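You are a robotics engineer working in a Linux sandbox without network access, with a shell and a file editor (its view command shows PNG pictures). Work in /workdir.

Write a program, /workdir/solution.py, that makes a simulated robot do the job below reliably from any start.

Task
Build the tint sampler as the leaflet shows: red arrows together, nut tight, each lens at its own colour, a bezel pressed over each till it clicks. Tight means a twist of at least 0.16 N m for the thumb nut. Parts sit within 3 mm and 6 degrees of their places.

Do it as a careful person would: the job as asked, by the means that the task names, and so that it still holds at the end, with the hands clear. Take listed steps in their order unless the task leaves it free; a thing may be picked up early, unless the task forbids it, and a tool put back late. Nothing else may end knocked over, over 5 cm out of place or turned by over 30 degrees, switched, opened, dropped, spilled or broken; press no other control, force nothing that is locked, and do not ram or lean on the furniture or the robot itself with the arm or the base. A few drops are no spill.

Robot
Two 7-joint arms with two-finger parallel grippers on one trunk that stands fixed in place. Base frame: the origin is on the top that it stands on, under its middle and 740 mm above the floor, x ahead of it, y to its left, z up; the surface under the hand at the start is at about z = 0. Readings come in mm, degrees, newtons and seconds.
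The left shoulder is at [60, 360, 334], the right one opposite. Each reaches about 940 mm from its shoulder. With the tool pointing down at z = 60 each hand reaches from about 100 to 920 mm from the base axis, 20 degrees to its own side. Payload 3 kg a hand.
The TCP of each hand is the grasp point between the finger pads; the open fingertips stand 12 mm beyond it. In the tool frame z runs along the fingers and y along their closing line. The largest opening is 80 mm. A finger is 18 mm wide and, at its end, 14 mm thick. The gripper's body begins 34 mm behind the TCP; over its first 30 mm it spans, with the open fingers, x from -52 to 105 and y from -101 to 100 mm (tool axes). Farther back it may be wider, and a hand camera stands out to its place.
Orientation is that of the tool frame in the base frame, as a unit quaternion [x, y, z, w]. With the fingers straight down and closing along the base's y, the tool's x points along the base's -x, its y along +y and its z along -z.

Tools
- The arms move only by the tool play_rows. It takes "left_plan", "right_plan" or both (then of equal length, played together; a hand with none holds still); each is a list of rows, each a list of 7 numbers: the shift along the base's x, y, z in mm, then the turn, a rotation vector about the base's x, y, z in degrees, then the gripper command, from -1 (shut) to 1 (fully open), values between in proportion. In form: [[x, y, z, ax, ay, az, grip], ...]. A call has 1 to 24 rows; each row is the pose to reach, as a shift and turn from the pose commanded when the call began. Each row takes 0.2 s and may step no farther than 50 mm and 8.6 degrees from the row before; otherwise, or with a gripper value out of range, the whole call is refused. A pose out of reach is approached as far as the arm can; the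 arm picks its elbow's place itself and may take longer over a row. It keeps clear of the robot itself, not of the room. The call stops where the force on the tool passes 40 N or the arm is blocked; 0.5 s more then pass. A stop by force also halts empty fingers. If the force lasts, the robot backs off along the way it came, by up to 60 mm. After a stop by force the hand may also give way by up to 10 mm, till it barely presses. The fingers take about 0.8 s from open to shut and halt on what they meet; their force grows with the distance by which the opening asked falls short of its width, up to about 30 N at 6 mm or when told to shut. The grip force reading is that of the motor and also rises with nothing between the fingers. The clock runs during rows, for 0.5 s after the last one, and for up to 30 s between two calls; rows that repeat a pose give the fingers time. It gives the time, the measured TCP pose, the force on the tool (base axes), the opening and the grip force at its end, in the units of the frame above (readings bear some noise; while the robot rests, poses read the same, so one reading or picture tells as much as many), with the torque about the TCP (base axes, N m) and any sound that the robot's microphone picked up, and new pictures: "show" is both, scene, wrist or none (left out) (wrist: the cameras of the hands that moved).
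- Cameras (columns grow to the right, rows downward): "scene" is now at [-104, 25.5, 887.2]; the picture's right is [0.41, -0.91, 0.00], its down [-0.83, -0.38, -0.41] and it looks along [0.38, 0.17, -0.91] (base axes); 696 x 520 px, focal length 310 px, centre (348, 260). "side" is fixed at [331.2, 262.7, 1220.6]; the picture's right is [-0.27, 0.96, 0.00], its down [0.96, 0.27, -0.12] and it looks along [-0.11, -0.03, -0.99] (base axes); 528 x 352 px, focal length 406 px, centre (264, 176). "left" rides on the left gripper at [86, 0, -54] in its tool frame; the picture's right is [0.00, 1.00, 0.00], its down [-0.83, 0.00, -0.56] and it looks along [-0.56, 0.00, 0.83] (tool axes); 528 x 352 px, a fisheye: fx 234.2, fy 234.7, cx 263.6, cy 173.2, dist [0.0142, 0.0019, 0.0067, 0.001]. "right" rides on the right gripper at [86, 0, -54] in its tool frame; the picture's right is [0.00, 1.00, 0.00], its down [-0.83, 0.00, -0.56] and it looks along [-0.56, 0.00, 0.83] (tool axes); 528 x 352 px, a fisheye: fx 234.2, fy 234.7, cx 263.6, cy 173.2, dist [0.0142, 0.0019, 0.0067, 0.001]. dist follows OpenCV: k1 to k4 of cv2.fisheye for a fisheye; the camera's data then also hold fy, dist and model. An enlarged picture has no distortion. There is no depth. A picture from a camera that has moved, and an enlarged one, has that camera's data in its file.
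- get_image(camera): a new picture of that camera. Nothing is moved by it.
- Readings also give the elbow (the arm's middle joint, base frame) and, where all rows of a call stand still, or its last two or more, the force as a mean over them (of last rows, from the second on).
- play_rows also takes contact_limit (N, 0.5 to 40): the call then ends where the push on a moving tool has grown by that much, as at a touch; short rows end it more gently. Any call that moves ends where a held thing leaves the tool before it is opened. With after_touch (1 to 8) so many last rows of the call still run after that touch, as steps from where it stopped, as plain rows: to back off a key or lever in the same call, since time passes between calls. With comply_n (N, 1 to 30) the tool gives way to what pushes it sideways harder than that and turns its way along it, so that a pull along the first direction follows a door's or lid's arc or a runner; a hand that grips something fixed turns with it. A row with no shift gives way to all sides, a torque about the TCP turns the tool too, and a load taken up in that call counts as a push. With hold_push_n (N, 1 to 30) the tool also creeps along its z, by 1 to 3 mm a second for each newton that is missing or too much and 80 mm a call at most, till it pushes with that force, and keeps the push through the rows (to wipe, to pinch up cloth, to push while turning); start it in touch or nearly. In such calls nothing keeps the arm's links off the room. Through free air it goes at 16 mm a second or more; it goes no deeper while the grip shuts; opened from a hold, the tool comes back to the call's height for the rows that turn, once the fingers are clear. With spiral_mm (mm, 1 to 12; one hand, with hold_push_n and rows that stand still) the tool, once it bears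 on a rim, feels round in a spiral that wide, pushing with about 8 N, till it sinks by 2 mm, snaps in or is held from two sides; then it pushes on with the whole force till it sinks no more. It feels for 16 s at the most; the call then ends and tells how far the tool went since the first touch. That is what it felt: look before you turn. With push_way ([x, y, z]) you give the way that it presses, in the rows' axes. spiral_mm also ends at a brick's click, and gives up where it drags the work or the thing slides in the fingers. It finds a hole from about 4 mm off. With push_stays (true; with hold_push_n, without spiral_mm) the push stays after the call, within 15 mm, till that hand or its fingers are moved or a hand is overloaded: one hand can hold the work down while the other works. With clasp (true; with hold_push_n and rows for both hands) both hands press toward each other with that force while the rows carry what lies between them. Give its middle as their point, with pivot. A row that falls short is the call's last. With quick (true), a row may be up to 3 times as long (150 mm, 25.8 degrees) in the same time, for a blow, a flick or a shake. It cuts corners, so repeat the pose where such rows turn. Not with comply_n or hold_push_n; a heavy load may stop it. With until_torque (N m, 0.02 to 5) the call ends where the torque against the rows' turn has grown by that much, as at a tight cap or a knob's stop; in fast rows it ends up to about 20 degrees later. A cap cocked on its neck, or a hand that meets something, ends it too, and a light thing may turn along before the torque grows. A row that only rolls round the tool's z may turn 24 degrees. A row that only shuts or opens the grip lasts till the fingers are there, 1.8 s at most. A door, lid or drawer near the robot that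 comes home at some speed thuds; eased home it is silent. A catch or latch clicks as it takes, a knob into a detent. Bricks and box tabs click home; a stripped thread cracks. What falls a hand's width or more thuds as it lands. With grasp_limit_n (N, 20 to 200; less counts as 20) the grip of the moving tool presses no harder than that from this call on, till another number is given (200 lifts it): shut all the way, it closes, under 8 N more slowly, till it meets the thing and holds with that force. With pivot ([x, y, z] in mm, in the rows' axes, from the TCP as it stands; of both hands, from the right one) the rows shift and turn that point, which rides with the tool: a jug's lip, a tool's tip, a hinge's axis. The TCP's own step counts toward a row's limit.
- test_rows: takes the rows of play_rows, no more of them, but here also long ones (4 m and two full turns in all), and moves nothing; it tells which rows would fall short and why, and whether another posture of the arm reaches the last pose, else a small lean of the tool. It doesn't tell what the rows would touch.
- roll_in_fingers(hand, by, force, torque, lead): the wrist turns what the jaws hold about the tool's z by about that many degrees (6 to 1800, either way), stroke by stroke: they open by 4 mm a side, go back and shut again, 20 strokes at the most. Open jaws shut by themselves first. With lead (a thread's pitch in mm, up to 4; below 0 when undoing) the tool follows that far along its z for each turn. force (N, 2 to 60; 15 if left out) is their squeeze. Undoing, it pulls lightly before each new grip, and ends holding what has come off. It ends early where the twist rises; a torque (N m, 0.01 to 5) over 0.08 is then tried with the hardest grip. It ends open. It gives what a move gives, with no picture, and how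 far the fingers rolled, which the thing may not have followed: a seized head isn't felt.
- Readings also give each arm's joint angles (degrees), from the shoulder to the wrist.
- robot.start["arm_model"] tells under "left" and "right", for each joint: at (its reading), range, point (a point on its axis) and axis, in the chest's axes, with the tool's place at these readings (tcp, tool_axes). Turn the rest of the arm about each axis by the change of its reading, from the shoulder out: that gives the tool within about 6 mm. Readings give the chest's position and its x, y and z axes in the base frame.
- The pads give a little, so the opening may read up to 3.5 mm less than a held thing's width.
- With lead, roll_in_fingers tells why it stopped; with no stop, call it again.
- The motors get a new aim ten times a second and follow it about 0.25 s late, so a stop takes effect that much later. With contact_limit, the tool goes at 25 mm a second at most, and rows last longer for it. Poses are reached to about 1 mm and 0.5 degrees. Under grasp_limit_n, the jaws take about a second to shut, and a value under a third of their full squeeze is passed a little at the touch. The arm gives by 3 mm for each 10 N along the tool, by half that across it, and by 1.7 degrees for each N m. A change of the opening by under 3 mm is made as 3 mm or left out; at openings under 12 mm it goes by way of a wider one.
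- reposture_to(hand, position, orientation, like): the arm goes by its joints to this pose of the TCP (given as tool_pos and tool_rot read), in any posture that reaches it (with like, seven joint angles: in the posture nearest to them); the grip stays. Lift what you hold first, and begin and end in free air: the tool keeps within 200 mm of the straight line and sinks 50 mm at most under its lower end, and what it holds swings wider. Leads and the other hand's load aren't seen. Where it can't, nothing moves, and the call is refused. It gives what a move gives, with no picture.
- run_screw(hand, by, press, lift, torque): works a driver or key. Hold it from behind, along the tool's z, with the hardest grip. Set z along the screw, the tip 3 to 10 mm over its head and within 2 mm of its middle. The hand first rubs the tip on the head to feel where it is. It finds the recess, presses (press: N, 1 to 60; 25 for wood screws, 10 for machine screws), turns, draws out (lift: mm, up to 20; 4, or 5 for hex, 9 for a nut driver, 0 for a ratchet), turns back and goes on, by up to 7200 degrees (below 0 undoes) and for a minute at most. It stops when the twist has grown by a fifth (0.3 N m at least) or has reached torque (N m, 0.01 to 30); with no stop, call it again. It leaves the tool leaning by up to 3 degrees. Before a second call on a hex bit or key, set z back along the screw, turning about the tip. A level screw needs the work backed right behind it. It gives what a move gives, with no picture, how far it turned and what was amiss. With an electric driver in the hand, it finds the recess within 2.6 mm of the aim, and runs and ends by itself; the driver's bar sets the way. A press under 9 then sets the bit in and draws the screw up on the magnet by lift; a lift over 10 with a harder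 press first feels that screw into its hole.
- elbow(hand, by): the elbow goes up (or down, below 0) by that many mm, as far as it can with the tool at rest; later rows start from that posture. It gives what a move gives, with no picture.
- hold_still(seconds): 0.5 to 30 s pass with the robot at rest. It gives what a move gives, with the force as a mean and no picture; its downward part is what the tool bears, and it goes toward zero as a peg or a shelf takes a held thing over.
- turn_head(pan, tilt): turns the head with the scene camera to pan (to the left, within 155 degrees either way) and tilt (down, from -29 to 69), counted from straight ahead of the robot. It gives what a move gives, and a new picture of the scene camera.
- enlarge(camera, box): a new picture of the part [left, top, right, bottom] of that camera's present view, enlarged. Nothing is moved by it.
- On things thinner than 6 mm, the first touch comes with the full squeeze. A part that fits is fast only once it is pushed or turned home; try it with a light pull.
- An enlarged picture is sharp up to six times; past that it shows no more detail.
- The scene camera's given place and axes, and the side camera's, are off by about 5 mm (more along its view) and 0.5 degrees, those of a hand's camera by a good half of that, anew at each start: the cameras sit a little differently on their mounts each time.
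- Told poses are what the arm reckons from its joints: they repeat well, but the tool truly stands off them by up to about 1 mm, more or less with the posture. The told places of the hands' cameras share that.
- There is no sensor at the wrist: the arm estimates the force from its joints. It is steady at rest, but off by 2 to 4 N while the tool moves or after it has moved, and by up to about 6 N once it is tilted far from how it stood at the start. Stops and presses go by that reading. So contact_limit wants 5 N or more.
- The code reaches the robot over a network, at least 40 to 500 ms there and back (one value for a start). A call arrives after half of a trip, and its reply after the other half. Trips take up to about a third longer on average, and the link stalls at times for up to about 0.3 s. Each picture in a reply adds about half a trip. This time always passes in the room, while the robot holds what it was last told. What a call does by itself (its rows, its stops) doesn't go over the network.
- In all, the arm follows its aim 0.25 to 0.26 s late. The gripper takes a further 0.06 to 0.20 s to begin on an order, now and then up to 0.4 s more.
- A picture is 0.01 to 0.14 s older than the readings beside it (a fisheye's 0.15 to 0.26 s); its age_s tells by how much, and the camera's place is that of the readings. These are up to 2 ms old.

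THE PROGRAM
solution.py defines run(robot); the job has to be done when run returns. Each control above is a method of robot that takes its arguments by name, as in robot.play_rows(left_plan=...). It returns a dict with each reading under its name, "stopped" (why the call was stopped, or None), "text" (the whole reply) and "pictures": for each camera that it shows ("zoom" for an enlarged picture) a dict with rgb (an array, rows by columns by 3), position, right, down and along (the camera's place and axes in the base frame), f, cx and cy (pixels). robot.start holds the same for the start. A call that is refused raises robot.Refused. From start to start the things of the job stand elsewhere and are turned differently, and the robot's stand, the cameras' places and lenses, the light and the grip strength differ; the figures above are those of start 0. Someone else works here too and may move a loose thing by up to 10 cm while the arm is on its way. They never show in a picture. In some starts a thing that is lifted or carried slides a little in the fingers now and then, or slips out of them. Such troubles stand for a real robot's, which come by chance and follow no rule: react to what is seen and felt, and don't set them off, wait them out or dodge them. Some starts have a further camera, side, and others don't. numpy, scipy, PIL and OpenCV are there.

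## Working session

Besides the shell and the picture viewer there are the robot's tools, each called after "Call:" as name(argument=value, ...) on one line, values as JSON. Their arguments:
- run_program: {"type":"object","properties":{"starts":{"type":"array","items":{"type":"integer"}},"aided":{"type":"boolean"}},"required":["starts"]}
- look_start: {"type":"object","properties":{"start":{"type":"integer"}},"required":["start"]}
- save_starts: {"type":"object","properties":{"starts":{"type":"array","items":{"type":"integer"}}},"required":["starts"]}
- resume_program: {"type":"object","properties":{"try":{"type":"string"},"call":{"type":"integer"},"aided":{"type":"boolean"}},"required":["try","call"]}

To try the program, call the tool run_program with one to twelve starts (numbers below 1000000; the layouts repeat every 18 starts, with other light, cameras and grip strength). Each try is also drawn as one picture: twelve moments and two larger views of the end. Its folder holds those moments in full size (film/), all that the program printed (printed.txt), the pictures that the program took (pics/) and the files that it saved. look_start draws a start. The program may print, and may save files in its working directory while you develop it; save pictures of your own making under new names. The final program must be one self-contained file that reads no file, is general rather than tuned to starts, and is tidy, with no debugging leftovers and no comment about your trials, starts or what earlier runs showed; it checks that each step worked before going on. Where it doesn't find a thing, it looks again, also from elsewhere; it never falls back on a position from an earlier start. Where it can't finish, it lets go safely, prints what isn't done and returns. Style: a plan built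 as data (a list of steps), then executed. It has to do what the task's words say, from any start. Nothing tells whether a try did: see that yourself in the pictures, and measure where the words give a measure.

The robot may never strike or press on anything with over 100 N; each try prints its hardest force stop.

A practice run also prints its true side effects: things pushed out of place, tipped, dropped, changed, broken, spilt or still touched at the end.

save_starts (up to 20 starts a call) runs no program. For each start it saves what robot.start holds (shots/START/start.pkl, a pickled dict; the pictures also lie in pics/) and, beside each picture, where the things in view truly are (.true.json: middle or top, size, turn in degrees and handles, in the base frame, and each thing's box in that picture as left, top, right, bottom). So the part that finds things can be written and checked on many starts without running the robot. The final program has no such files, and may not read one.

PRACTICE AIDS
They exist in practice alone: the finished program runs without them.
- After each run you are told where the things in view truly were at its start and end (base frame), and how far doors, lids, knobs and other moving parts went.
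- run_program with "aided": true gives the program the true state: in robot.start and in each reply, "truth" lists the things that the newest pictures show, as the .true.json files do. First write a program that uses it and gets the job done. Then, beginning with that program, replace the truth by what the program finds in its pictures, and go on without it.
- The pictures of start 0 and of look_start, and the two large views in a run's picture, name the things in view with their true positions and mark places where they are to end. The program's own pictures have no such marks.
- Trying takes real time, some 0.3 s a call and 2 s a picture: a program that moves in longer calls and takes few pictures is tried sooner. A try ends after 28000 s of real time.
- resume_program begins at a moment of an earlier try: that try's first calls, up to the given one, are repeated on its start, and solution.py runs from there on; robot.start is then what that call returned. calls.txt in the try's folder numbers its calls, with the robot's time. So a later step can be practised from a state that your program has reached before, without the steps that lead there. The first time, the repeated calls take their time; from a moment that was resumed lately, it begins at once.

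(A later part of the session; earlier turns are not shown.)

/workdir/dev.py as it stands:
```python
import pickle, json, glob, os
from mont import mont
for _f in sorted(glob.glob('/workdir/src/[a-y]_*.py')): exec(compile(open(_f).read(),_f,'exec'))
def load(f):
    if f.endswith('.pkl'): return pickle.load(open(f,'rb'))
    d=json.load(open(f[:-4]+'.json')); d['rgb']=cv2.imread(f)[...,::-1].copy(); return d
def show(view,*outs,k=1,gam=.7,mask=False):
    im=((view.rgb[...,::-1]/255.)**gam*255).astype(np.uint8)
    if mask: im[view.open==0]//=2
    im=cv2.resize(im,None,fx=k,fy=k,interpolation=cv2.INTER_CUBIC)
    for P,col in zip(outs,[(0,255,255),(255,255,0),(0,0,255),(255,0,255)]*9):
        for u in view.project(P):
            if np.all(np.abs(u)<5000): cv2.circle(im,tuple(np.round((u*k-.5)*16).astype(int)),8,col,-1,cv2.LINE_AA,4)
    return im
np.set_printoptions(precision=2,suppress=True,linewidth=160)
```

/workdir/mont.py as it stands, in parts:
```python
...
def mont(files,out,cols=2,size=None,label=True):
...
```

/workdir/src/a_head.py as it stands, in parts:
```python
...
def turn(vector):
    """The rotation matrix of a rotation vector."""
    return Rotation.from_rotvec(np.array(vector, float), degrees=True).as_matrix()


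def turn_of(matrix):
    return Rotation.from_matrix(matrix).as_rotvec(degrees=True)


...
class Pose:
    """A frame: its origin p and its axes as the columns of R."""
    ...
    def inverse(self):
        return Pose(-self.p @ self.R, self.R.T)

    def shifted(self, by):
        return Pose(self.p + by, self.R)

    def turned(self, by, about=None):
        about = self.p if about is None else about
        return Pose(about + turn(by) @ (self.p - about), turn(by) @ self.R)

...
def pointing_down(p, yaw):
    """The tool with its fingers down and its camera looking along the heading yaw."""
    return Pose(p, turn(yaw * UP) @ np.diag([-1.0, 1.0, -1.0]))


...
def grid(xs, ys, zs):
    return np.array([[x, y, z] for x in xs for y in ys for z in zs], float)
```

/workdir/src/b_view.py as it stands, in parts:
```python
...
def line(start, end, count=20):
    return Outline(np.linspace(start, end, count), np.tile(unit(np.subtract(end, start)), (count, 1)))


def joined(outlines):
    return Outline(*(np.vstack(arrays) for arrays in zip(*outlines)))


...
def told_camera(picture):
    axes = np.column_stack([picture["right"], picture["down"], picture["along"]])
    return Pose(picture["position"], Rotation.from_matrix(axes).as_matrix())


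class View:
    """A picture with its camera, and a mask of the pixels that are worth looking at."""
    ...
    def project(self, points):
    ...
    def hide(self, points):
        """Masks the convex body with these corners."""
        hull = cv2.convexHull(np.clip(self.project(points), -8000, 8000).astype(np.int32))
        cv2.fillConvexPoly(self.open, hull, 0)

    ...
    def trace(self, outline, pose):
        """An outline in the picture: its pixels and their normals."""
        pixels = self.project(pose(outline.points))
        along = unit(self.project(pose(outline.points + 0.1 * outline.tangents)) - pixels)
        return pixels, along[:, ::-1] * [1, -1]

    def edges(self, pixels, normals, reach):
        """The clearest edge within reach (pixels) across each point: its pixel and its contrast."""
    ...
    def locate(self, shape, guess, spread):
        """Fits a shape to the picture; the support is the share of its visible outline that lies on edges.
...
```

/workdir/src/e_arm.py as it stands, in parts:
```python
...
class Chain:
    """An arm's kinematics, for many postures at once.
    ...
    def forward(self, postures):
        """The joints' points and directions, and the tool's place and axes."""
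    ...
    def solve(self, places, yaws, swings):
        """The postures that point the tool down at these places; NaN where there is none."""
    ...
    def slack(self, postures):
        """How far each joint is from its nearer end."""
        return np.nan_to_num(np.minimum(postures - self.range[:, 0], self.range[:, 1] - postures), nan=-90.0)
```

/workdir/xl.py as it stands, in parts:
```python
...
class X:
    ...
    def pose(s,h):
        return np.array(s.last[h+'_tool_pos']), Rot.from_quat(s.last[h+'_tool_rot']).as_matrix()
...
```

```bash
cd /workdir; cat > lay.py <<'E'
import json,glob,numpy as np
def layout(i):
    T={}
    for f in glob.glob(f'/workdir/shots/{i%18}/pics/*.true.json'):
        for t in json.load(open(f))['things']:
            T[(t['name'],tuple(t['centre']))]=t
    out={}
    for (n,c),t in T.items(): out.setdefault(n.split()[-2] if 'disc' in n else ('bezel' if 'bezel' in n else n.split()[-1]),[]).append((*c,t['yaw']))
    return {k:np.array(v) for k,v in out.items()}
if __name__=='__main__':
  for i in range(18):
    L=layout(i); f=lambda a:'(%d,%d)'%tuple(a[:2])
    l=L['lens']
    print(i,'foot',f(L['foot'][0]),int(L['foot'][0][3]),'wheel',f(L['wheel'][0]) if 'wheel' in L else None,int(L['wheel'][0][3]) if 'wheel' in L else '','nut',f(L['nut'][0]) if 'nut' in L else None,'lens x%d..%d y%d..%d'%(l[:,0].min(),l[:,0].max(),l[:,1].min(),l[:,1].max()),'bez',' '.join(f(b) for b in L['bezel']))
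E
python3 lay.py; python3 mont.py v/all.png 3 560 shots/{1,6,8,9,11,13}/pics/000_scene.png; cat mont.py
```

```text
0 foot (290,230) -90 wheel (211,591) 141 nut (442,387) lens x174..253 y-182..43 bez (74,219) (424,-31) (103,67) (399,-243) (417,-120)
1 foot (383,177) -90 wheel (375,586) 61 nut (423,365) lens x228..300 y-230..-15 bez (449,6) (168,59) (634,-235) (93,-97) (482,-117)
2 foot (340,180) -90 wheel (403,507) 179 nut (455,336) lens x227..301 y-228..-11 bez (399,6) (129,68) (401,-324) (399,-107) (490,-15)
3 foot (340,180) -90 wheel (262,570) 131 nut (499,397) lens x230..308 y-225..-16 bez (385,-328) (99,175) (490,-354) (116,-160) (416,-11)
4 foot (340,180) -90 wheel (263,585) -98 nut (333,392) lens x227..305 y-230..-8 bez (355,-367) (112,82) (658,-192) (381,-235) (394,-1)
5 foot (362,161) -93 wheel (317,513) -170 nut (415,344) lens x225..300 y-229..-15 bez (123,-99) (116,167) (370,-44) (577,-223) (450,-38)
6 foot (340,180) -90 wheel (342,540) 104 nut (518,292) lens x230..307 y-226..-17 bez (541,-62) (386,-87) (457,-246) (347,-302) (427,-1)
7 foot (393,170) 90 wheel (273,562) 17 nut (489,484) lens x223..306 y-226..-10 bez (375,0) (195,184) (412,-90) (94,-165) (629,-211)
8 foot (248,257) -91 wheel (178,681) 8 nut (274,473) lens x124..205 y-125..79 bez (423,54) (254,-19) (-32,162) (288,-110) (334,-31)
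9 foot (290,-270) -90 wheel (286,71) 87 nut (482,-105) lens x174..253 y-675..-458 bez (-1,-491) (487,-507) (42,-707) (327,-476) (411,-476)
10 foot (340,280) -90 wheel (240,628) -55 nut (476,473) lens x228..304 y-132..86 bez (135,227) (165,-84) (535,-81) (428,25) (368,-97)
11 foot (340,166) -95 wheel (270,515) -165 nut (459,430) lens x227..305 y-225..-8 bez (513,-168) (576,-259) (366,-92) (69,-214) (128,-75)
12 foot (275,165) 179 wheel (326,532) -108 nut (472,300) lens x230..303 y-230..-12 bez (467,-28) (565,-147) (463,-153) (247,-325) (457,126)
13 foot (340,80) -90 wheel (318,429) -121 nut (498,127) lens x230..300 y-325..-115 bez (372,-104) (359,-193) (459,-114) (408,-338) (83,-143)
14 foot (375,174) -92 wheel (390,535) -170 nut (459,341) lens x224..300 y-226..-14 bez (559,-113) (464,-175) (379,-302) (413,-88) (413,-6)
15 foot (297,261) -93 wheel (353,638) 158 nut (469,359) lens x230..304 y-125..90 bez (417,64) (454,-207) (314,-244) (476,-45) (592,-79)
16 foot (340,180) -90 wheel (369,546) -74 nut (506,244) lens x223..303 y-229..-15 bez (380,-3) (375,-80) (398,-294) (512,-153) (621,-237)
17 foot (361,164) -91 wheel (269,512) 108 nut (452,325) lens x227..300 y-229..-11 bez (114,-211) (355,-291) (141,-33) (247,-370) (414,-81)
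import sys,cv2,numpy as np
def mont(files,out,cols=2,size=None,label=True):
    ims=[cv2.imread(f) if isinstance(f,str) else f for f in files]
    if size: ims=[cv2.resize(i,None,fx=size/max(i.shape[:2]),fy=size/max(i.shape[:2]),interpolation=cv2.INTER_AREA if size<max(i.shape[:2]) else cv2.INTER_CUBIC) for i in ims]
    h=max(i.shape[0] for i in ims); w=max(i.shape[1] for i in ims)
    rows=(len(ims)+cols-1)//cols
    M=np.zeros((rows*h,cols*w,3),np.uint8)
    for k,i in enumerate(ims):
        y,x=k//cols*h,k%cols*w
        M[y:y+i.shape[0],x:x+i.shape[1]]=i
        if label and isinstance(files[k],str): cv2.putText(M,files[k].split('/')[-1][:-4],(x+3,y+12),0,0.42,(0,255,255),1)
    cv2.imwrite(out,M)
if __name__=='__main__':
    mont(sys.argv[4:],sys.argv[1],int(sys.argv[2]),int(sys.argv[3]) or None)
```

View /workdir/v/all.png

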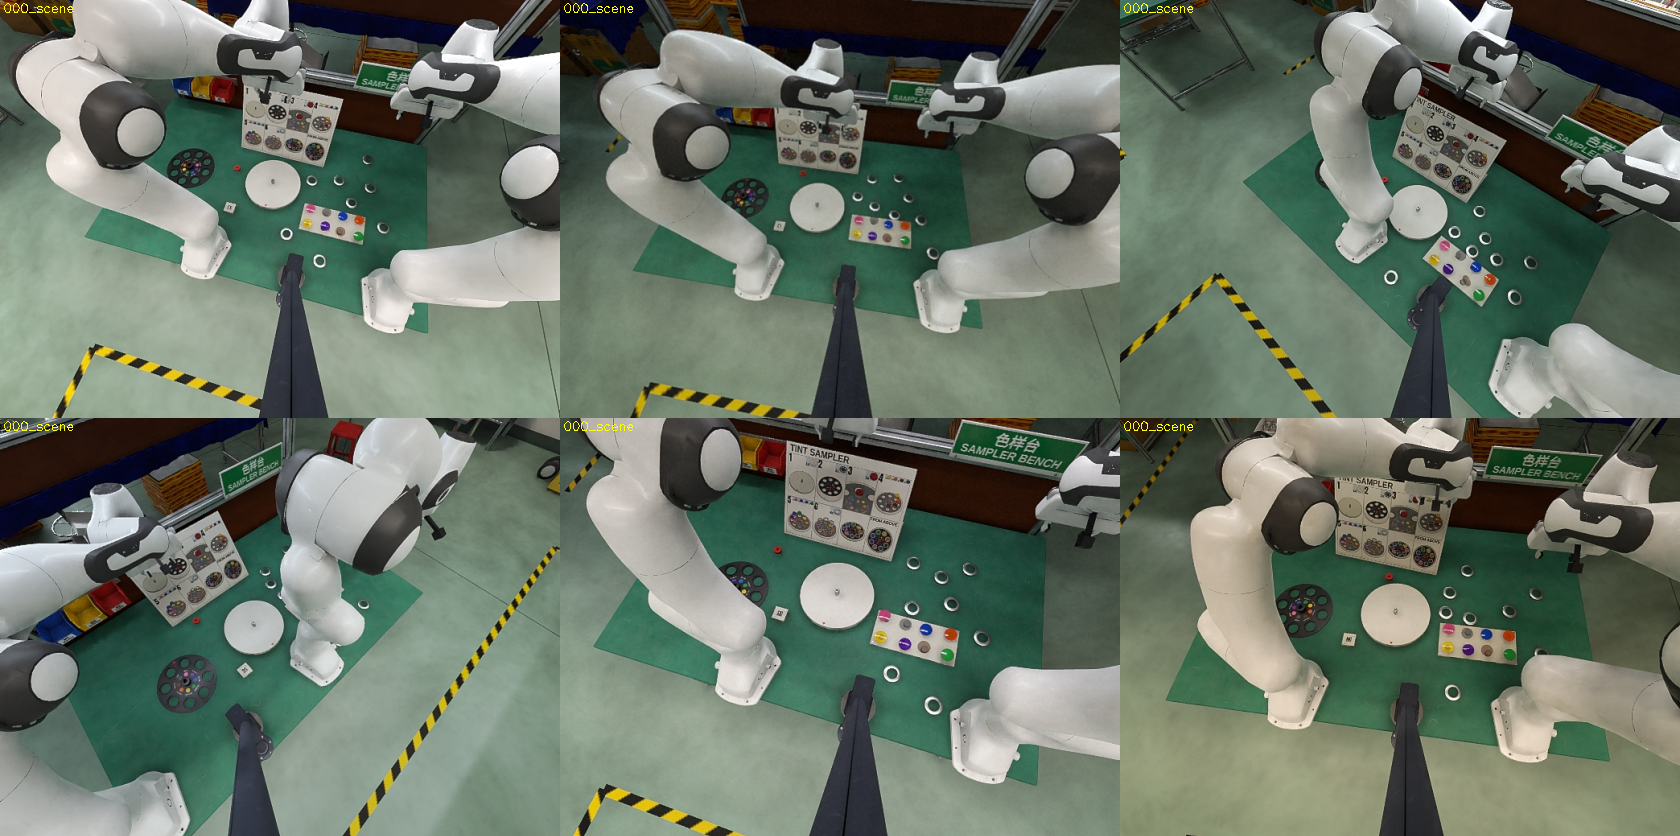

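```bash
cd /workdir; cat > t1.py <<'E'
from dev import *
ims=[]
for f in ['runs/006_start2/pics/005_zoom.png','runs/006_start2/pics/012_zoom.png','runs/010_start2/pics/149_zoom.png','runs/010_start2/pics/106_zoom.png']:
    p=load(f); print({k:v for k,v in p.items() if k!='rgb'},p['rgb'].shape)
    ims.append(((p['rgb'][...,::-1]/255.)**.6*255).astype(np.uint8))
mont(ims,'v/a.png',2,800)
E
python3 t1.py
```

```text
{'position': [298.3, 105.6, 138.9], 'right': [-0.8643, 0.5029, -0.0011], 'down': [0.4146, 0.714, 0.5642], 'along': [0.2845, 0.4872, -0.8256], 'f': 294.8, 'cx': 265.3, 'cy': 185.2, 'age_s': 0.183} (528, 528, 3)
{'position': [297.9, 254.4, 138.5], 'right': [0.866, 0.5001, -0.0004], 'down': [0.4146, -0.7176, 0.5596], 'along': [0.2794, -0.4847, -0.8288], 'f': 296.2, 'cx': 264.1, 'cy': 184.2, 'age_s': 0.184} (528, 528, 3)
{'position': [280.7, 119.1, 163.4], 'right': [-0.7045, 0.7097, 0.0037], 'down': [0.5875, 0.5804, 0.5639], 'along': [0.3981, 0.3994, -0.8259], 'f': 410.3, 'cx': 265.6, 'cy': 92.7, 'age_s': 0.193} (528, 528, 3)
{'position': [282.3, 242.3, 236.4], 'right': [0.7365, 0.6763, 0.0021], 'down': [0.56, -0.6114, 0.5591], 'along': [0.3794, -0.4107, -0.8291], 'f': 414.9, 'cx': 262.7, 'cy': 90.2, 'age_s': 0.196} (528, 528, 3)
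```

View /workdir/v/a.png

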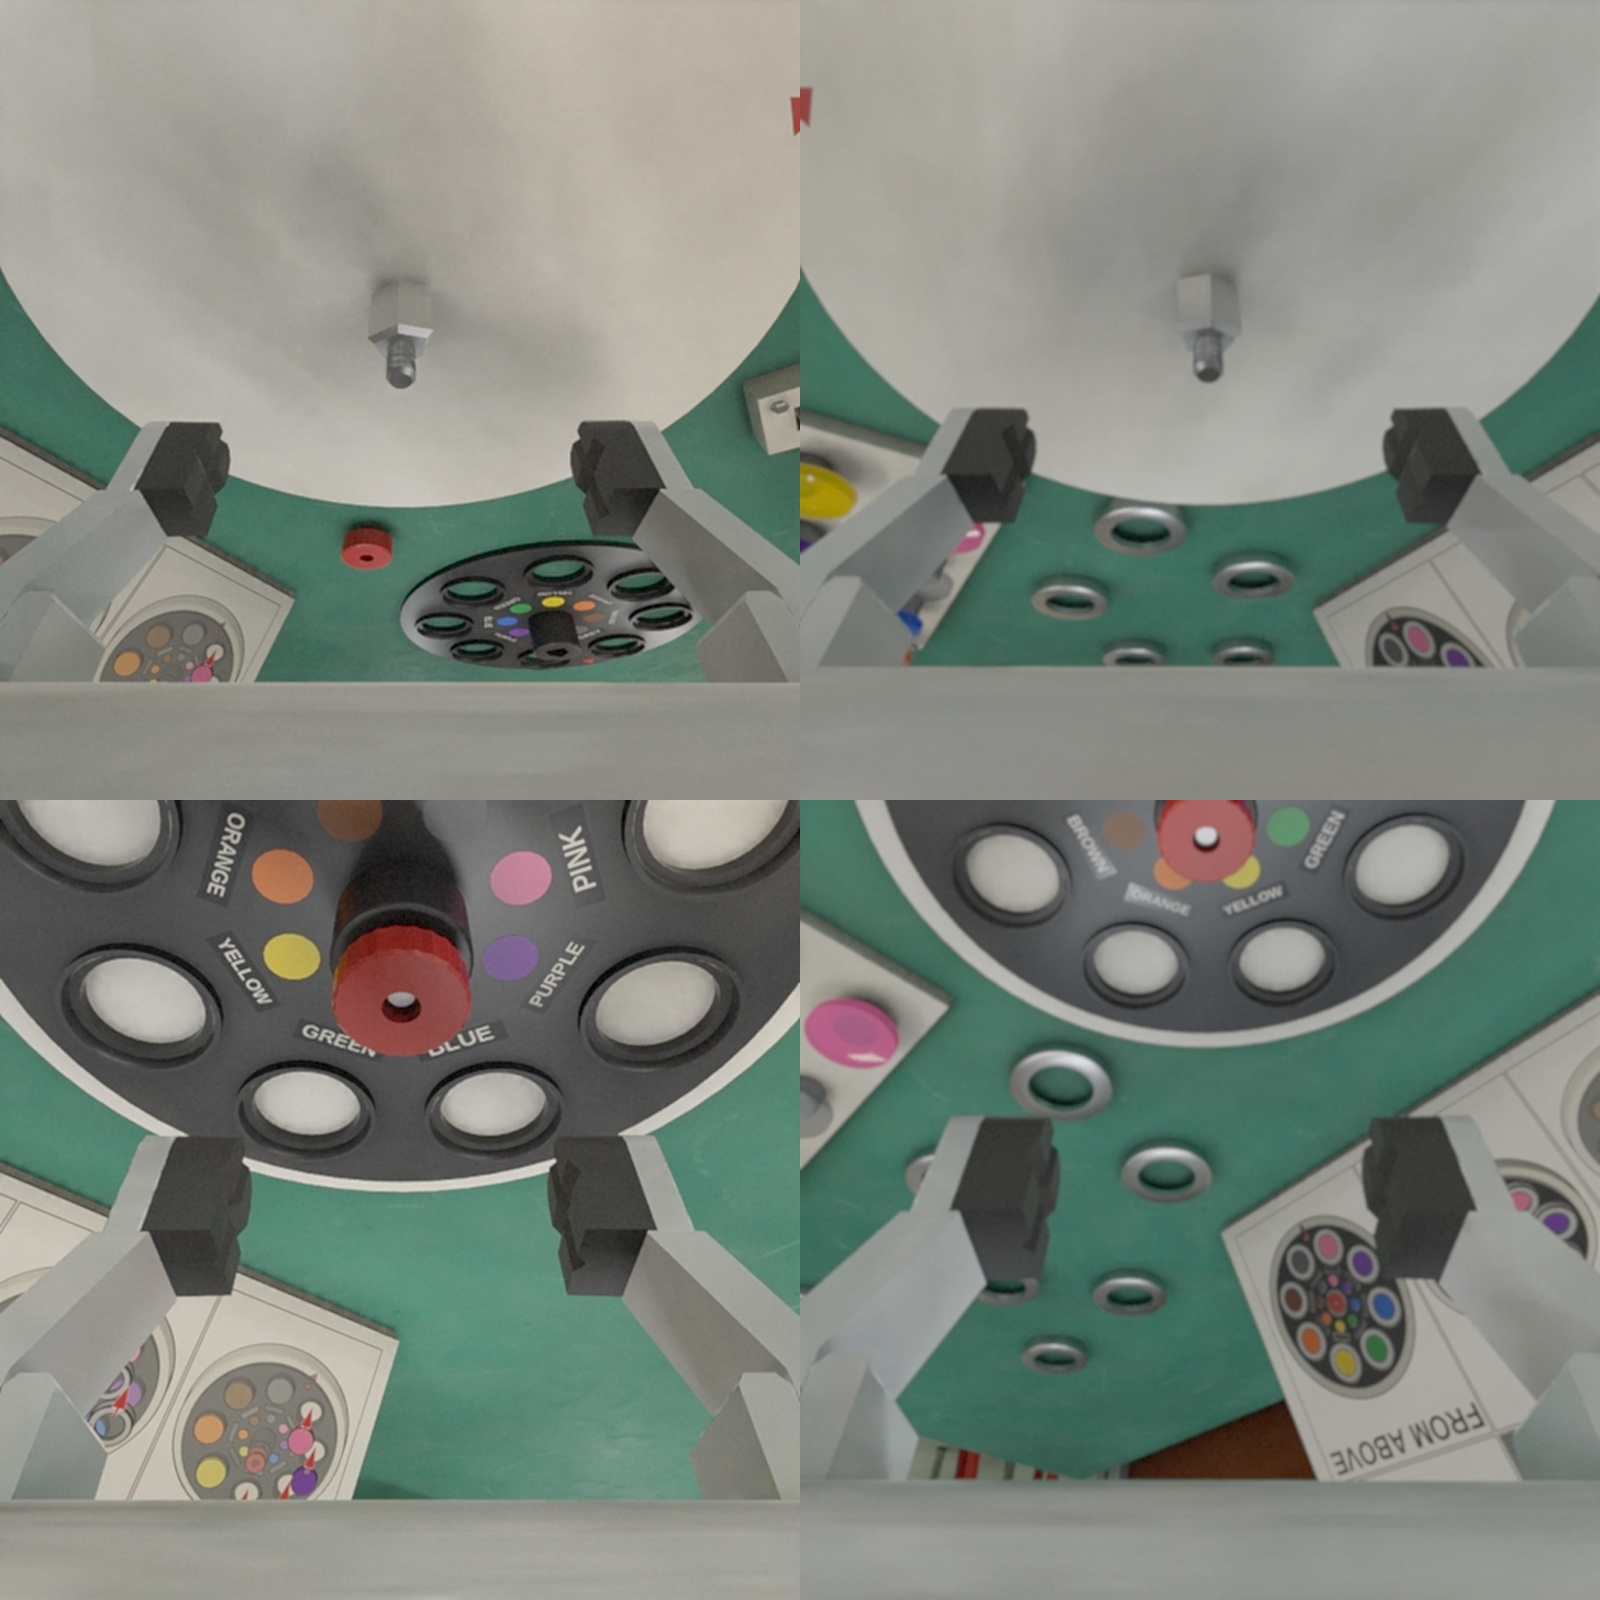

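```bash
cd /workdir; cat > t1.py <<'E'
from dev import *
import time
MOUNT=Pose([86.2,0,-53.8],turn([0,-34.22,0])@[[0,-1,0],[1,0,0],[0,0,1]])
def pads(w,yb=7.5,parts='sbtre'):
    E=[]
    for s in(-1,1):
        y=lambda v:s*(w/2+v)
        if 's' in parts:E+=[line([8.64,y(9.33),-6],[8.64,y(9.33),7.5],30)]
        if 'b' in parts:E+=[line([7,y(yb),-6.55],[-7.5,y(yb),-6.55],30)]
        if 't' in parts:E+=[line([8.64,y(2.5),8.5],[8.64,y(7.5),8.5],15)]
        if 'r' in parts:E+=[line([-8.64,y(2.5),-6.55],[-8.64,y(7),-6.55],15)]
        if 'e' in parts:E+=[line([8.64,y(2.5),-6.55],[8.64,y(7.5),-6.55],15)]
    return Shape(joined(E),[],w/2,0)
F=[('runs/006_start2/pics/005_zoom.png',80),('runs/006_start2/pics/012_zoom.png',80),('runs/010_start2/pics/149_zoom.png',50),('runs/010_start2/pics/106_zoom.png',49.6)]
ims=[]
for f,w in F:
    v=View(load(f),MOUNT)
    t=time.time(); fit=v.locate(pads(w,parts='stre'),Pose([0,0,0]),np.array([2,2,2,.05,.05,.05])); print(fit.pose.p,fit.support,time.time()-t)
    for yb in (6.5,7,7.5,8,8.5):
        o=pads(w,yb,'b').outline; px,n=v.trace(o,fit.pose); e,c=v.edges(px,n,np.full(len(px),4.)); d=((e-px)*n).sum(1)
        print('   yb',yb,d.reshape(2,3,10).mean(2).ravel(),c.mean())
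    o=pads(w).outline; im=show(v,fit.pose(o.points),k=4); px=v.project(fit.pose(o.points))*4
    for h in(px[:len(px)//2],px[len(px)//2:]):
        c=h.mean(0).astype(int); ims.append(im[c[1]-280:c[1]+280,max(0,c[0]-200):c[0]+200])
mont(ims,'v/a.png',4)
E
python3 t1.py
```

```text
[-0.74 -0.34 -0.55] 0.9666666666666667 0.1271970272064209
   yb 6.5 [-0.14 -0.31  0.92 -1.32 -0.57 -0.51] 0.013380253
   yb 7 [-1.06 -4.07 -3.88  3.66  3.66  3.51] 0.27390304
   yb 7.5 [-2.74 -2.62 -2.51  2.17  2.19  2.1 ] 0.3061739
   yb 8 [-1.25 -1.16 -1.13  0.67  0.73  0.69] 0.31015295
   yb 8.5 [ 0.23  0.29  0.26 -0.84 -0.73 -0.71] 0.296576
[2.35 2.07 0.27] 0.9733333333333334 0.10426568984985352
   yb 6.5 [ 0.72  0.59  1.92 -0.43 -1.59 -0.21] 0.008108808
   yb 7 [-3.88 -3.65 -3.32  4.11  3.99  3.79] 0.22957858
   yb 7.5 [-2.35 -2.17 -1.88  2.59  2.53  2.38] 0.23055147
   yb 8 [-0.82 -0.69 -0.45  1.05  1.07  0.96] 0.23336819
   yb 8.5 [ 0.72  0.8   0.99 -0.48 -0.4  -0.45] 0.23803885
[-0.65 -0.45 -0.6 ] 1.0 0.11395454406738281
   yb 6.5 [ 1.04  0.11  0.9   0.2  -2.21  1.39] 0.010856223
   yb 7 [0.53 0.6  0.6  0.14 0.81 0.5 ] 0.010036524
   yb 7.5 [-3.51 -3.27 -3.01  2.87  2.79  2.73] 0.28500807
   yb 8 [-1.28 -1.11 -0.93  0.62  0.61  0.6 ] 0.30040523
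   yb 8.5 [ 0.96  1.05  1.16 -1.63 -1.57 -1.51] 0.28308
[2.62 2.02 0.03] 0.8133333333333334 0.10942506790161133
   yb 6.5 [-1.58 -1.68 -1.73 -0.17 -1.28  0.68] 0.008634564
   yb 7 [ 0.9   0.05  0.47 -1.3  -0.59 -1.4 ] 0.00728885
   yb 7.5 [-2.84 -2.47 -2.25  3.34  3.13  3.08] 0.2535857
   yb 8 [-0.51 -0.22 -0.07  1.05  0.92  0.93] 0.25581393
   yb 8.5 [ 1.82  2.02  2.11 -1.25 -1.3  -1.23] 0.25927162
```

View /workdir/v/a.png

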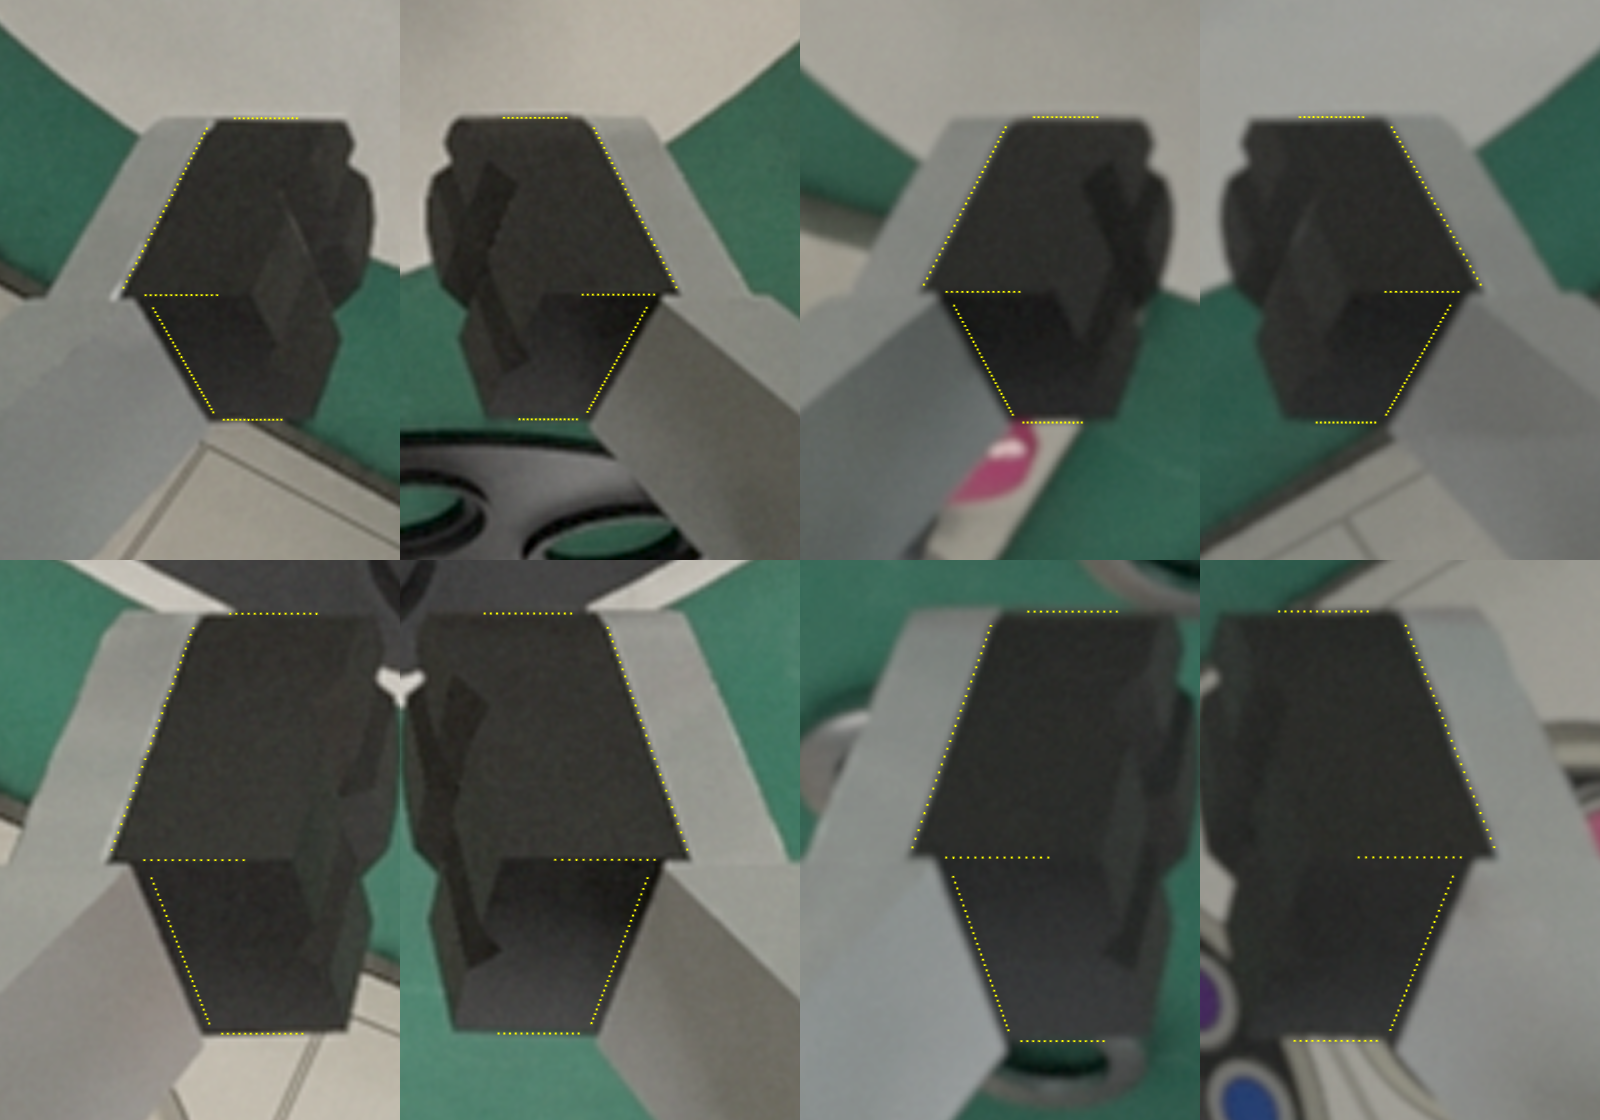

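```bash
cd /workdir; cat > src/f_hand.py <<'E'
# ---------------------------------------------------------------- the hands

MOUNT = Pose([86.2, 0.0, -53.8], turn([0, -34.22, 0]) @ [[0, -1, 0], [1, 0, 0], [0, 0, 1]])
SHUT = 0.0


class Setback(Exception):
    """Something went wrong that another try may mend."""


class Link:
    """The robot, with its newest readings."""

    def __init__(self, robot):
        self.robot, self.readings = robot, robot.start

    def __call__(self, control, **arguments):
        try:
            reply = getattr(self.robot, control)(**arguments)
        except self.robot.Refused as refusal:
            raise Setback(f"{control} was refused: {refusal}") from None
        if "left_tool_pos" in reply:
            self.readings = reply
        return reply

    def enlarged(self, name, whole, pixels):
        """An enlarged view of the square round these pixels of a camera's whole view."""
        low, high = np.clip(pixels.min(0), 0, whole.size), np.clip(pixels.max(0), 0, whole.size)
        half = np.clip((high - low).max() / 2, whole.size[0] / 12, whole.size[1] / 2)
        middle = np.clip((low + high) / 2, half, whole.size - half)
        box = [int(round(edge)) for edge in (*(middle - half), *(middle + half))]
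        return View(self("enlarge", camera=name, box=box)["pictures"]["zoom"], whole.camera)


def pad_shape(width):
    """The borders of the black finger pads, in the tool frame."""
    borders = [([8.64, 9.33, -6.0], [8.64, 9.33, 7.5]), ([7.0, 8.25, -6.55], [-7.5, 8.25, -6.55]),
               ([8.64, 2.5, 8.5], [8.64, 7.5, 8.5]), ([-8.64, 2.5, -6.55], [-8.64, 7.5, -6.55])]
    edges = [line(*(np.add(ends, [0, width / 2, 0]) * [1, side, 1])) for ends in borders for side in (-1, 1)]
    return Shape(joined(edges), [], width / 2, 0.0)


class Hand:
    """One arm with its gripper and camera. Its aim is the pose that the tool would take in free air."""

    def __init__(self, link, side):
        start = link.robot.start
        self.link, self.side, self.lens = link, side, start["pictures"][side]
        self.chain = Chain(start["arm_model"][side], Pose(start["chest position"], np.transpose(start["chest axes"])))
        self.mount, self.aim, self.opening = MOUNT, self.pose, FULL_OPENING
        self.load = self.hold = None  # the thing in the fingers, and its pose in the tool frame

    def reading(self, name):
        return np.array(self.link.readings[f"{self.side}_{name}"], float)

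    @property
    def pose(self):
        return Pose(self.reading("tool_pos"), Rotation.from_quat(self.reading("tool_rot")).as_matrix())

    @property
    def posture(self):
        return self.reading("joint angles")

    @property
    def width(self):
        return float(self.reading("width"))

    def play(self, poses, **options):
        """Plays one row for each pose."""
        grip = 2 * self.opening / FULL_OPENING - 1
        rows = [[*(pose.p - self.aim.p), *turn_of(pose.R @ self.aim.R.T), grip] for pose in poses]
        reply = self.link("play_rows", **{f"{self.side}_plan": np.round(rows, 3).tolist()}, **options)
        self.aim = self.pose if reply["stopped"] else poses[-1]
        return reply

    def way(self, goal, step=ROW_SHIFT, start=None):
        """Poses along the straight way to the goal."""
        start = start or self.aim
        shift, spin_by = goal.p - start.p, turn_of(goal.R @ start.R.T)
        count = int(max(np.linalg.norm(shift) / step, np.linalg.norm(spin_by) / ROW_TURN)) + 1
        return [start.turned(spin_by * share).shifted(shift * share) for share in np.arange(1, count + 1) / count]

    def move(self, goal, step=ROW_SHIFT, **options):
        """Goes straight to a pose in free air."""
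        for _ in range(3):
            rows = self.way(goal, step) + [goal]
            for first in range(0, len(rows), ROWS):
                stopped = self.play(rows[first:first + ROWS], **options)["stopped"]
                if stopped:
                    raise Setback(f"the {self.side} hand stopped: {stopped}")
            self.aim = self.pose
            if np.linalg.norm(self.aim.p - goal.p) < 1.0:
                return
        if np.linalg.norm(self.aim.p - goal.p) > 3.0:
            raise Setback(f"the {self.side} hand fell short of its goal")

    def grip(self, opening):
        self.opening = opening
        return self.play([self.aim])

    def take_posture(self, posture):
        _, _, place, axes = self.chain.forward(posture[None])
        reply = self.link("reposture_to", hand=self.side, position=place[0].tolist(), like=posture.tolist(),
                          orientation=Rotation.from_matrix(axes[0]).as_quat().tolist())
        self.aim = self.pose
        if reply["stopped"] or np.abs(self.posture - posture).max() > 20:
            raise Setback(f"the {self.side} arm did not reach its posture: {reply['stopped']}")

    def look(self, points=None):
        """The camera's view, enlarged round the points if there are any, with the hand masked."""
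        tool = self.pose
        if points is None:
            view = View(self.link("get_image", camera=self.side)["pictures"][self.side], tool @ self.mount)
        else:
            whole = View(self.lens, tool @ self.mount)
            view = self.link.enlarged(self.side, whole, whole.project(points))
        for side in (-1, 1):
            outward = np.array([1, side, 1])
            pad = grid([-9.5, 9.5], self.width / 2 + np.array([-0.5, 15.0]), [-7.0, 10.0])
            root = grid([-12.0, 12.0], self.width / 2 + np.array([10.0, 30.0]), [-36.0])
            view.hide(tool(pad * outward))
            view.hide(tool(np.vstack([pad[pad[:, 2] < 0], root]) * outward))
        for y in range(-120, 120, 20):
            view.hide(tool(grid([-25.0, 25.0], [y, y + 20], [-32.0, -60.0])))
        return view

    def calibrate(self):
        """Finds where the camera truly sits from its picture of the open fingers."""
        shape, whole = pad_shape(self.width), View(self.lens, MOUNT)
        view = self.link.enlarged(self.side, whole, whole.project(1.2 * shape.outline.points))
        fit = view.locate(shape, Pose([0, 0, 0]), np.array([2.0, 2.0, 2.0, 0.05, 0.05, 0.05]))
        if fit.support > 0.7:
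            self.mount = fit.pose.inverse() @ MOUNT
        return fit.support > 0.7


E
cat > xcommon.py <<'E'
import sys; sys.path.insert(0,'/workdir')
from dev import *
def snap(name,view,*outs,**k):
    cv2.imwrite(name+'.png',show(view,*outs,**k)); keep(name,view)
def keep(name,view):
    d=dict(view.__dict__); d['rgb']=d['rgb'].astype(np.uint8); pickle.dump(d,open(name+'.pkl','wb'))
def lv(f):
    v=View.__new__(View); v.__dict__=pickle.load(open(f,'rb')); v.rgb=v.rgb.astype(np.float32); return v
def pf(tag,f): print(tag,f.pose.p,'yaw %.2f'%f.pose.yaw,'tilt',f.pose.R[:2,2]*57.3,'sup %.2f'%f.support)
def st(h,tag,r=None):
    r=r or {}; extra={k:v for k,v in r.items() if not k.startswith(('left','right','chest','head','stopped','stops so')) and k not in('text','pictures','time_s','truth') and v is not None}
    print(tag,'t',h.link.readings['time_s'],'at',h.pose.p,'e',h.pose.p-h.aim.p,'F',h.reading('wrist_force'),'Tz',h.reading('wrist_torque')[2],'w',h.width,extra or '',(r.get('stopped') or '')[:75])
def resumed(robot,start):
    s=pickle.load(open(f'/workdir/shots/{start%18}/start.pkl','rb'))
    class R:
        def __getattr__(self,n): return getattr(robot,n)
    r=R(); r.start=s; link=Link(r); L=Hand(link,'left'); R_=Hand(link,'right')
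    link('hold_still',seconds=.5)
    for h in(L,R_): h.aim=h.pose; h.opening=h.width if h.reading('grip_force')<10 else 0
    return link,L,R_
def go(h,p,yaw,swing=0):
    q=h.chain.solve(np.array(p,float),yaw,swing)[0]; t=h.link.readings['time_s']; q0=h.posture
    try: h.take_posture(q); print('go',p,yaw,swing,'dt %.1f'%(h.link.readings['time_s']-t),'q',h.posture.round(),'err',np.abs(h.posture-q).max().round(1),(h.pose.p-p).round(1))
    except Setback as e: print('FAIL',p,yaw,swing,q,e)
E
cat > solution.py <<'E'
exec(open('/workdir/xcommon.py').read())
def run(robot):
    link=Link(robot); L=Hand(link,'left'); R=Hand(link,'right')
    for h in (L,R): print(h.calibrate(),h.mount.p)
    go(L,[60,780,330],-40)
    snap('L',L.look(),mask=True)
    go(R,[400,-100,330],170); snap('m1',R.look(),mask=True)
    go(R,[330,-60,560],170); snap('m2',R.look(),mask=True)
    go(R,[60,-780,330],40); snap('R',R.look(),mask=True)
    r=link('turn_head',pan=0,tilt=62); v=View(r['pictures']['scene'],told_camera(r['pictures']['scene'])); snap('s',v)
    z=link.enlarged('scene',v,v.project(grid([100,600],[0,500],[0]))); snap('z',z); print(z.size,z.focal)
    go(R,[400,-360,330],0)
    for P,yaw,sw in (([260,-360,110],90,135),([230,-230,110],120,135),([200,-360,110],150,135),([230,-230,110],-90,-135)):
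        print(np.round(R.chain.slack(R.chain.solve(np.array(P,float),yaw,SWINGS)).min(1)))
        go(R,P,yaw,sw)
        try:
            R.move(pointing_down([P[0],P[1],50],yaw)); print('  down',R.posture,R.pose.p)
            r=link('get_image',camera='side')
            R.move(pointing_down(P,yaw)); print('  up',R.posture,R.pose.p)
        except Setback as e: print(e,R.posture,R.pose.p)
E
```

```text
(no output)
```

Call:
run_program(starts=[2])

```text
start 2: the program ran to its end; ended at 52 s after 29 calls; force stops 0; side effects: none; picture: runs/017_start2/film.png
truly, at the start (base frame, mm): sampler foot middle [340.0, 180.0, 29.0], turned -90.0 degrees; lens wheel middle [403.0, 507.0, 12.0], turned 179.0 degrees; tinted lens disc middle [300.0, -85.0, 23.0], turned -90.0 degrees; tinted lens disc middle [227.0, -151.0, 23.0], turned -88.0 degrees; tinted lens disc middle [301.0, -226.0, 23.0], turned -88.0 degrees; tinted lens disc middle [238.0, -11.0, 23.0], turned -113.0 degrees; tinted lens disc middle [227.0, -228.0, 23.0], turned -94.0 degrees; tinted lens disc middle [296.0, -158.0, 23.0], turned -81.0 degrees; tinted lens disc middle [230.0, -85.0, 23.0], turned -99.0 degrees; tinted lens disc middle [300.0, -15.0, 23.0], turned -90.0 degrees; thumb nut middle [455.0, 336.0, 8.0], turned -85.0 degrees; bezel ring middle [399.0, 6.0, 5.0], turned -5.0 degrees; bezel ring middle [129.0, 68.0, 5.0], turned -114.0 degrees; bezel ring middle [401.0, -324.0, 5.0], turned 94.0 degrees; bezel ring middle [399.0, -107.0, 5.0], turned 165.0 degrees; bezel ring middle [490.0, -15.0, 5.0], turned 155.0 degrees
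truly, at the end (base frame, mm): sampler foot middle [340.0, 180.0, 29.0], turned -90.0 degrees; lens wheel middle [403.0, 507.0, 12.0], turned 179.0 degrees; tinted lens disc middle [300.0, -85.0, 23.0], turned -90.0 degrees; tinted lens disc middle [227.0, -151.0, 23.0], turned -88.0 degrees; tinted lens disc middle [301.0, -226.0, 23.0], turned -88.0 degrees; tinted lens disc middle [238.0, -11.0, 23.0], turned -113.0 degrees; tinted lens disc middle [227.0, -228.0, 23.0], turned -94.0 degrees; tinted lens disc middle [296.0, -158.0, 23.0], turned -81.0 degrees; tinted lens disc middle [230.0, -85.0, 23.0], turned -99.0 degrees; tinted lens disc middle [300.0, -15.0, 23.0], turned -90.0 degrees; thumb nut middle [455.0, 336.0, 8.0], turned -85.0 degrees; bezel ring middle [399.0, 6.0, 5.0], turned -5.0 degrees; bezel ring middle [129.0, 68.0, 5.0], turned -114.0 degrees; bezel ring middle [401.0, -324.0, 5.0], turned 94.0 degrees; bezel ring middle [399.0, -107.0, 5.0], turned 165.0 degrees; bezel ring middle [490.0, -15.0, 5.0], turned 155.0 degrees
True [ 83.83  -2.11 -54.02]
True [ 86.88   0.39 -53.17]
go [60, 780, 330] -40 0 dt 5.2 q [ -86.  -22.   -4.  142.   -2.   60. -128.] err 4.0 [-0.5  0.3 -0.1]
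go [400, -100, 330] 170 0 dt 4.9 q [  37.  -20.    0.  140.    0.   60. -133.] err 0.3 [0.5 0.1 0.1]
go [330, -60, 560] 170 0 dt 2.3 q [  47.  -25.    0.  111.    0.   95. -122.] err 0.6 [-0.2 -0.1 -0.1]
go [60, -780, 330] 40 0 dt 5.2 q [ -86.  -22.   -4.  142.   -2.   60. -129.] err 3.7 [-0.9  0.4  0.1]
[696 520] [914.2 914.2]
go [400, -360, 330] 0 0 dt 4.6 q [  0. -38.  -0. 154.   0.  64.   0.] err 0.1 [ 0.   0.2 -0.6]
[ -5.  -1. -16.  -1.   1. -20. -90. -90. -90. -14. -17. -18. -17. -14. -90. -90. -90. -20.   1.   7.  10.   7.  -5.]
go [260, -360, 110] 90 135 dt 4.4 q [ -90.  -14.   77.  165. -142.  -23.   40.] err 5.1 [-0.5 -0.5  0.2]
the right hand fell short of its goal [ -90.6  -14.5   76.9  164.7 -141.4  -23.2   39.9] [ 259.8 -360.6  110.3]
[ -4.  -8.  -9.   6.  -1. -29. -90. -90.  -8. -12. -14. -15. -14. -12.  -8. -90. -90. -29.  -1.   6.  10.   7.  -4.]
go [230, -230, 110] 120 135 dt 1.9 q [ -61.  -15.   85.  162. -140.  -24.   47.] err 5.3 [ 0.  -0.2 -0.2]
  down [-117.4  -12.   135.4  167.3 -114.2   -9.2   13.2] [ 230.4 -230.3   50.4]
the right hand stopped: stopped in row 1 (right hand): the arm was blocked (arm near the robot's body); the commanded pose is now the measured one [-117.2  -12.   135.1  167.4 -113.7   -9.2   12.7] [ 230.3 -230.1   50.5]
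[ -6.   2.  -0.  -2.  -5.  -8. -90. -90. -90. -90. -90. -90. -90. -90. -90. -90. -90.  -8.  -5.  -2.  -0.   2.  -6.]
FAIL [200, -360, 110] 150 135 [ -56.88  -14.62   41.44  174.07 -149.89  -19.43  -15.03] reposture_to was refused: it found no way there; nothing moved
the right hand fell short of its goal [-120.5  -11.2  136.9  168.1 -114.    -8.3   10.3] [ 229.3 -235.1   50.7]
[ -4.   7.  10.   6.  -1. -29. -90. -90.  -8. -12. -14. -15. -14. -12.  -8. -90. -90. -29.  -1.   6.  10.   7.  -4.]
go [230, -230, 110] -90 -135 dt 8.2 q [135. -14. -86. 162. 144. -23.  -7.] err 0.6 [ 0.1 -0.1 -0.1]
  down [ 163.9  -23.4 -109.6  171.6   91.6  -22.    51.2] [ 230.1 -230.2   50. ]
  up [134.8 -25.3 -81.2 166.1 123.  -30.3  17.4] [ 230.2 -229.5  110.3]
```

```bash
cd /workdir; sed -n 13,40p runs/017_start2/calls.txt | cut -c1-330; ls runs/017_start2 runs/017_start2/pics | head -60; cd runs/017_start2; python3 ../../mont.py ../../v/a.png 3 640 m1.png m2.png L.png R.png s.png z.png
```

```text
13 24.0 s reposture_to
14 28.4 s reposture_to
15 29.4 s play_rows
16 30.4 s play_rows
17 31.5 s play_rows
18 33.4 s reposture_to
19 35.3 s play_rows
20 35.6 s get_image
21 36.7 s play_rows
22 38.0 s play_rows
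23 39.0 s play_rows
24 40.0 s play_rows
25 48.2 s reposture_to
26 50.0 s play_rows
27 50.2 s get_image
28 51.7 s play_rows
runs/017_start2:
L.pkl
L.png
R.pkl
R.png
calls.txt
film
film.png
m1.pkl
m1.png
m2.pkl
m2.png
pics
printed.txt
s.pkl
s.png
solution.py
z.pkl
z.png

runs/017_start2/pics:
000_left.json
000_left.png
000_right.json
000_right.png
000_scene.json
000_scene.png
000_side.json
000_side.png
001_zoom.json
001_zoom.png
002_zoom.json
002_zoom.png
005_left.json
005_left.png
007_right.json
007_right.png
010_right.json
010_right.png
013_right.json
013_right.png
014_scene.json
014_scene.png
015_zoom.json
015_zoom.png
025_side.json
025_side.png
034_side.json
034_side.png
```

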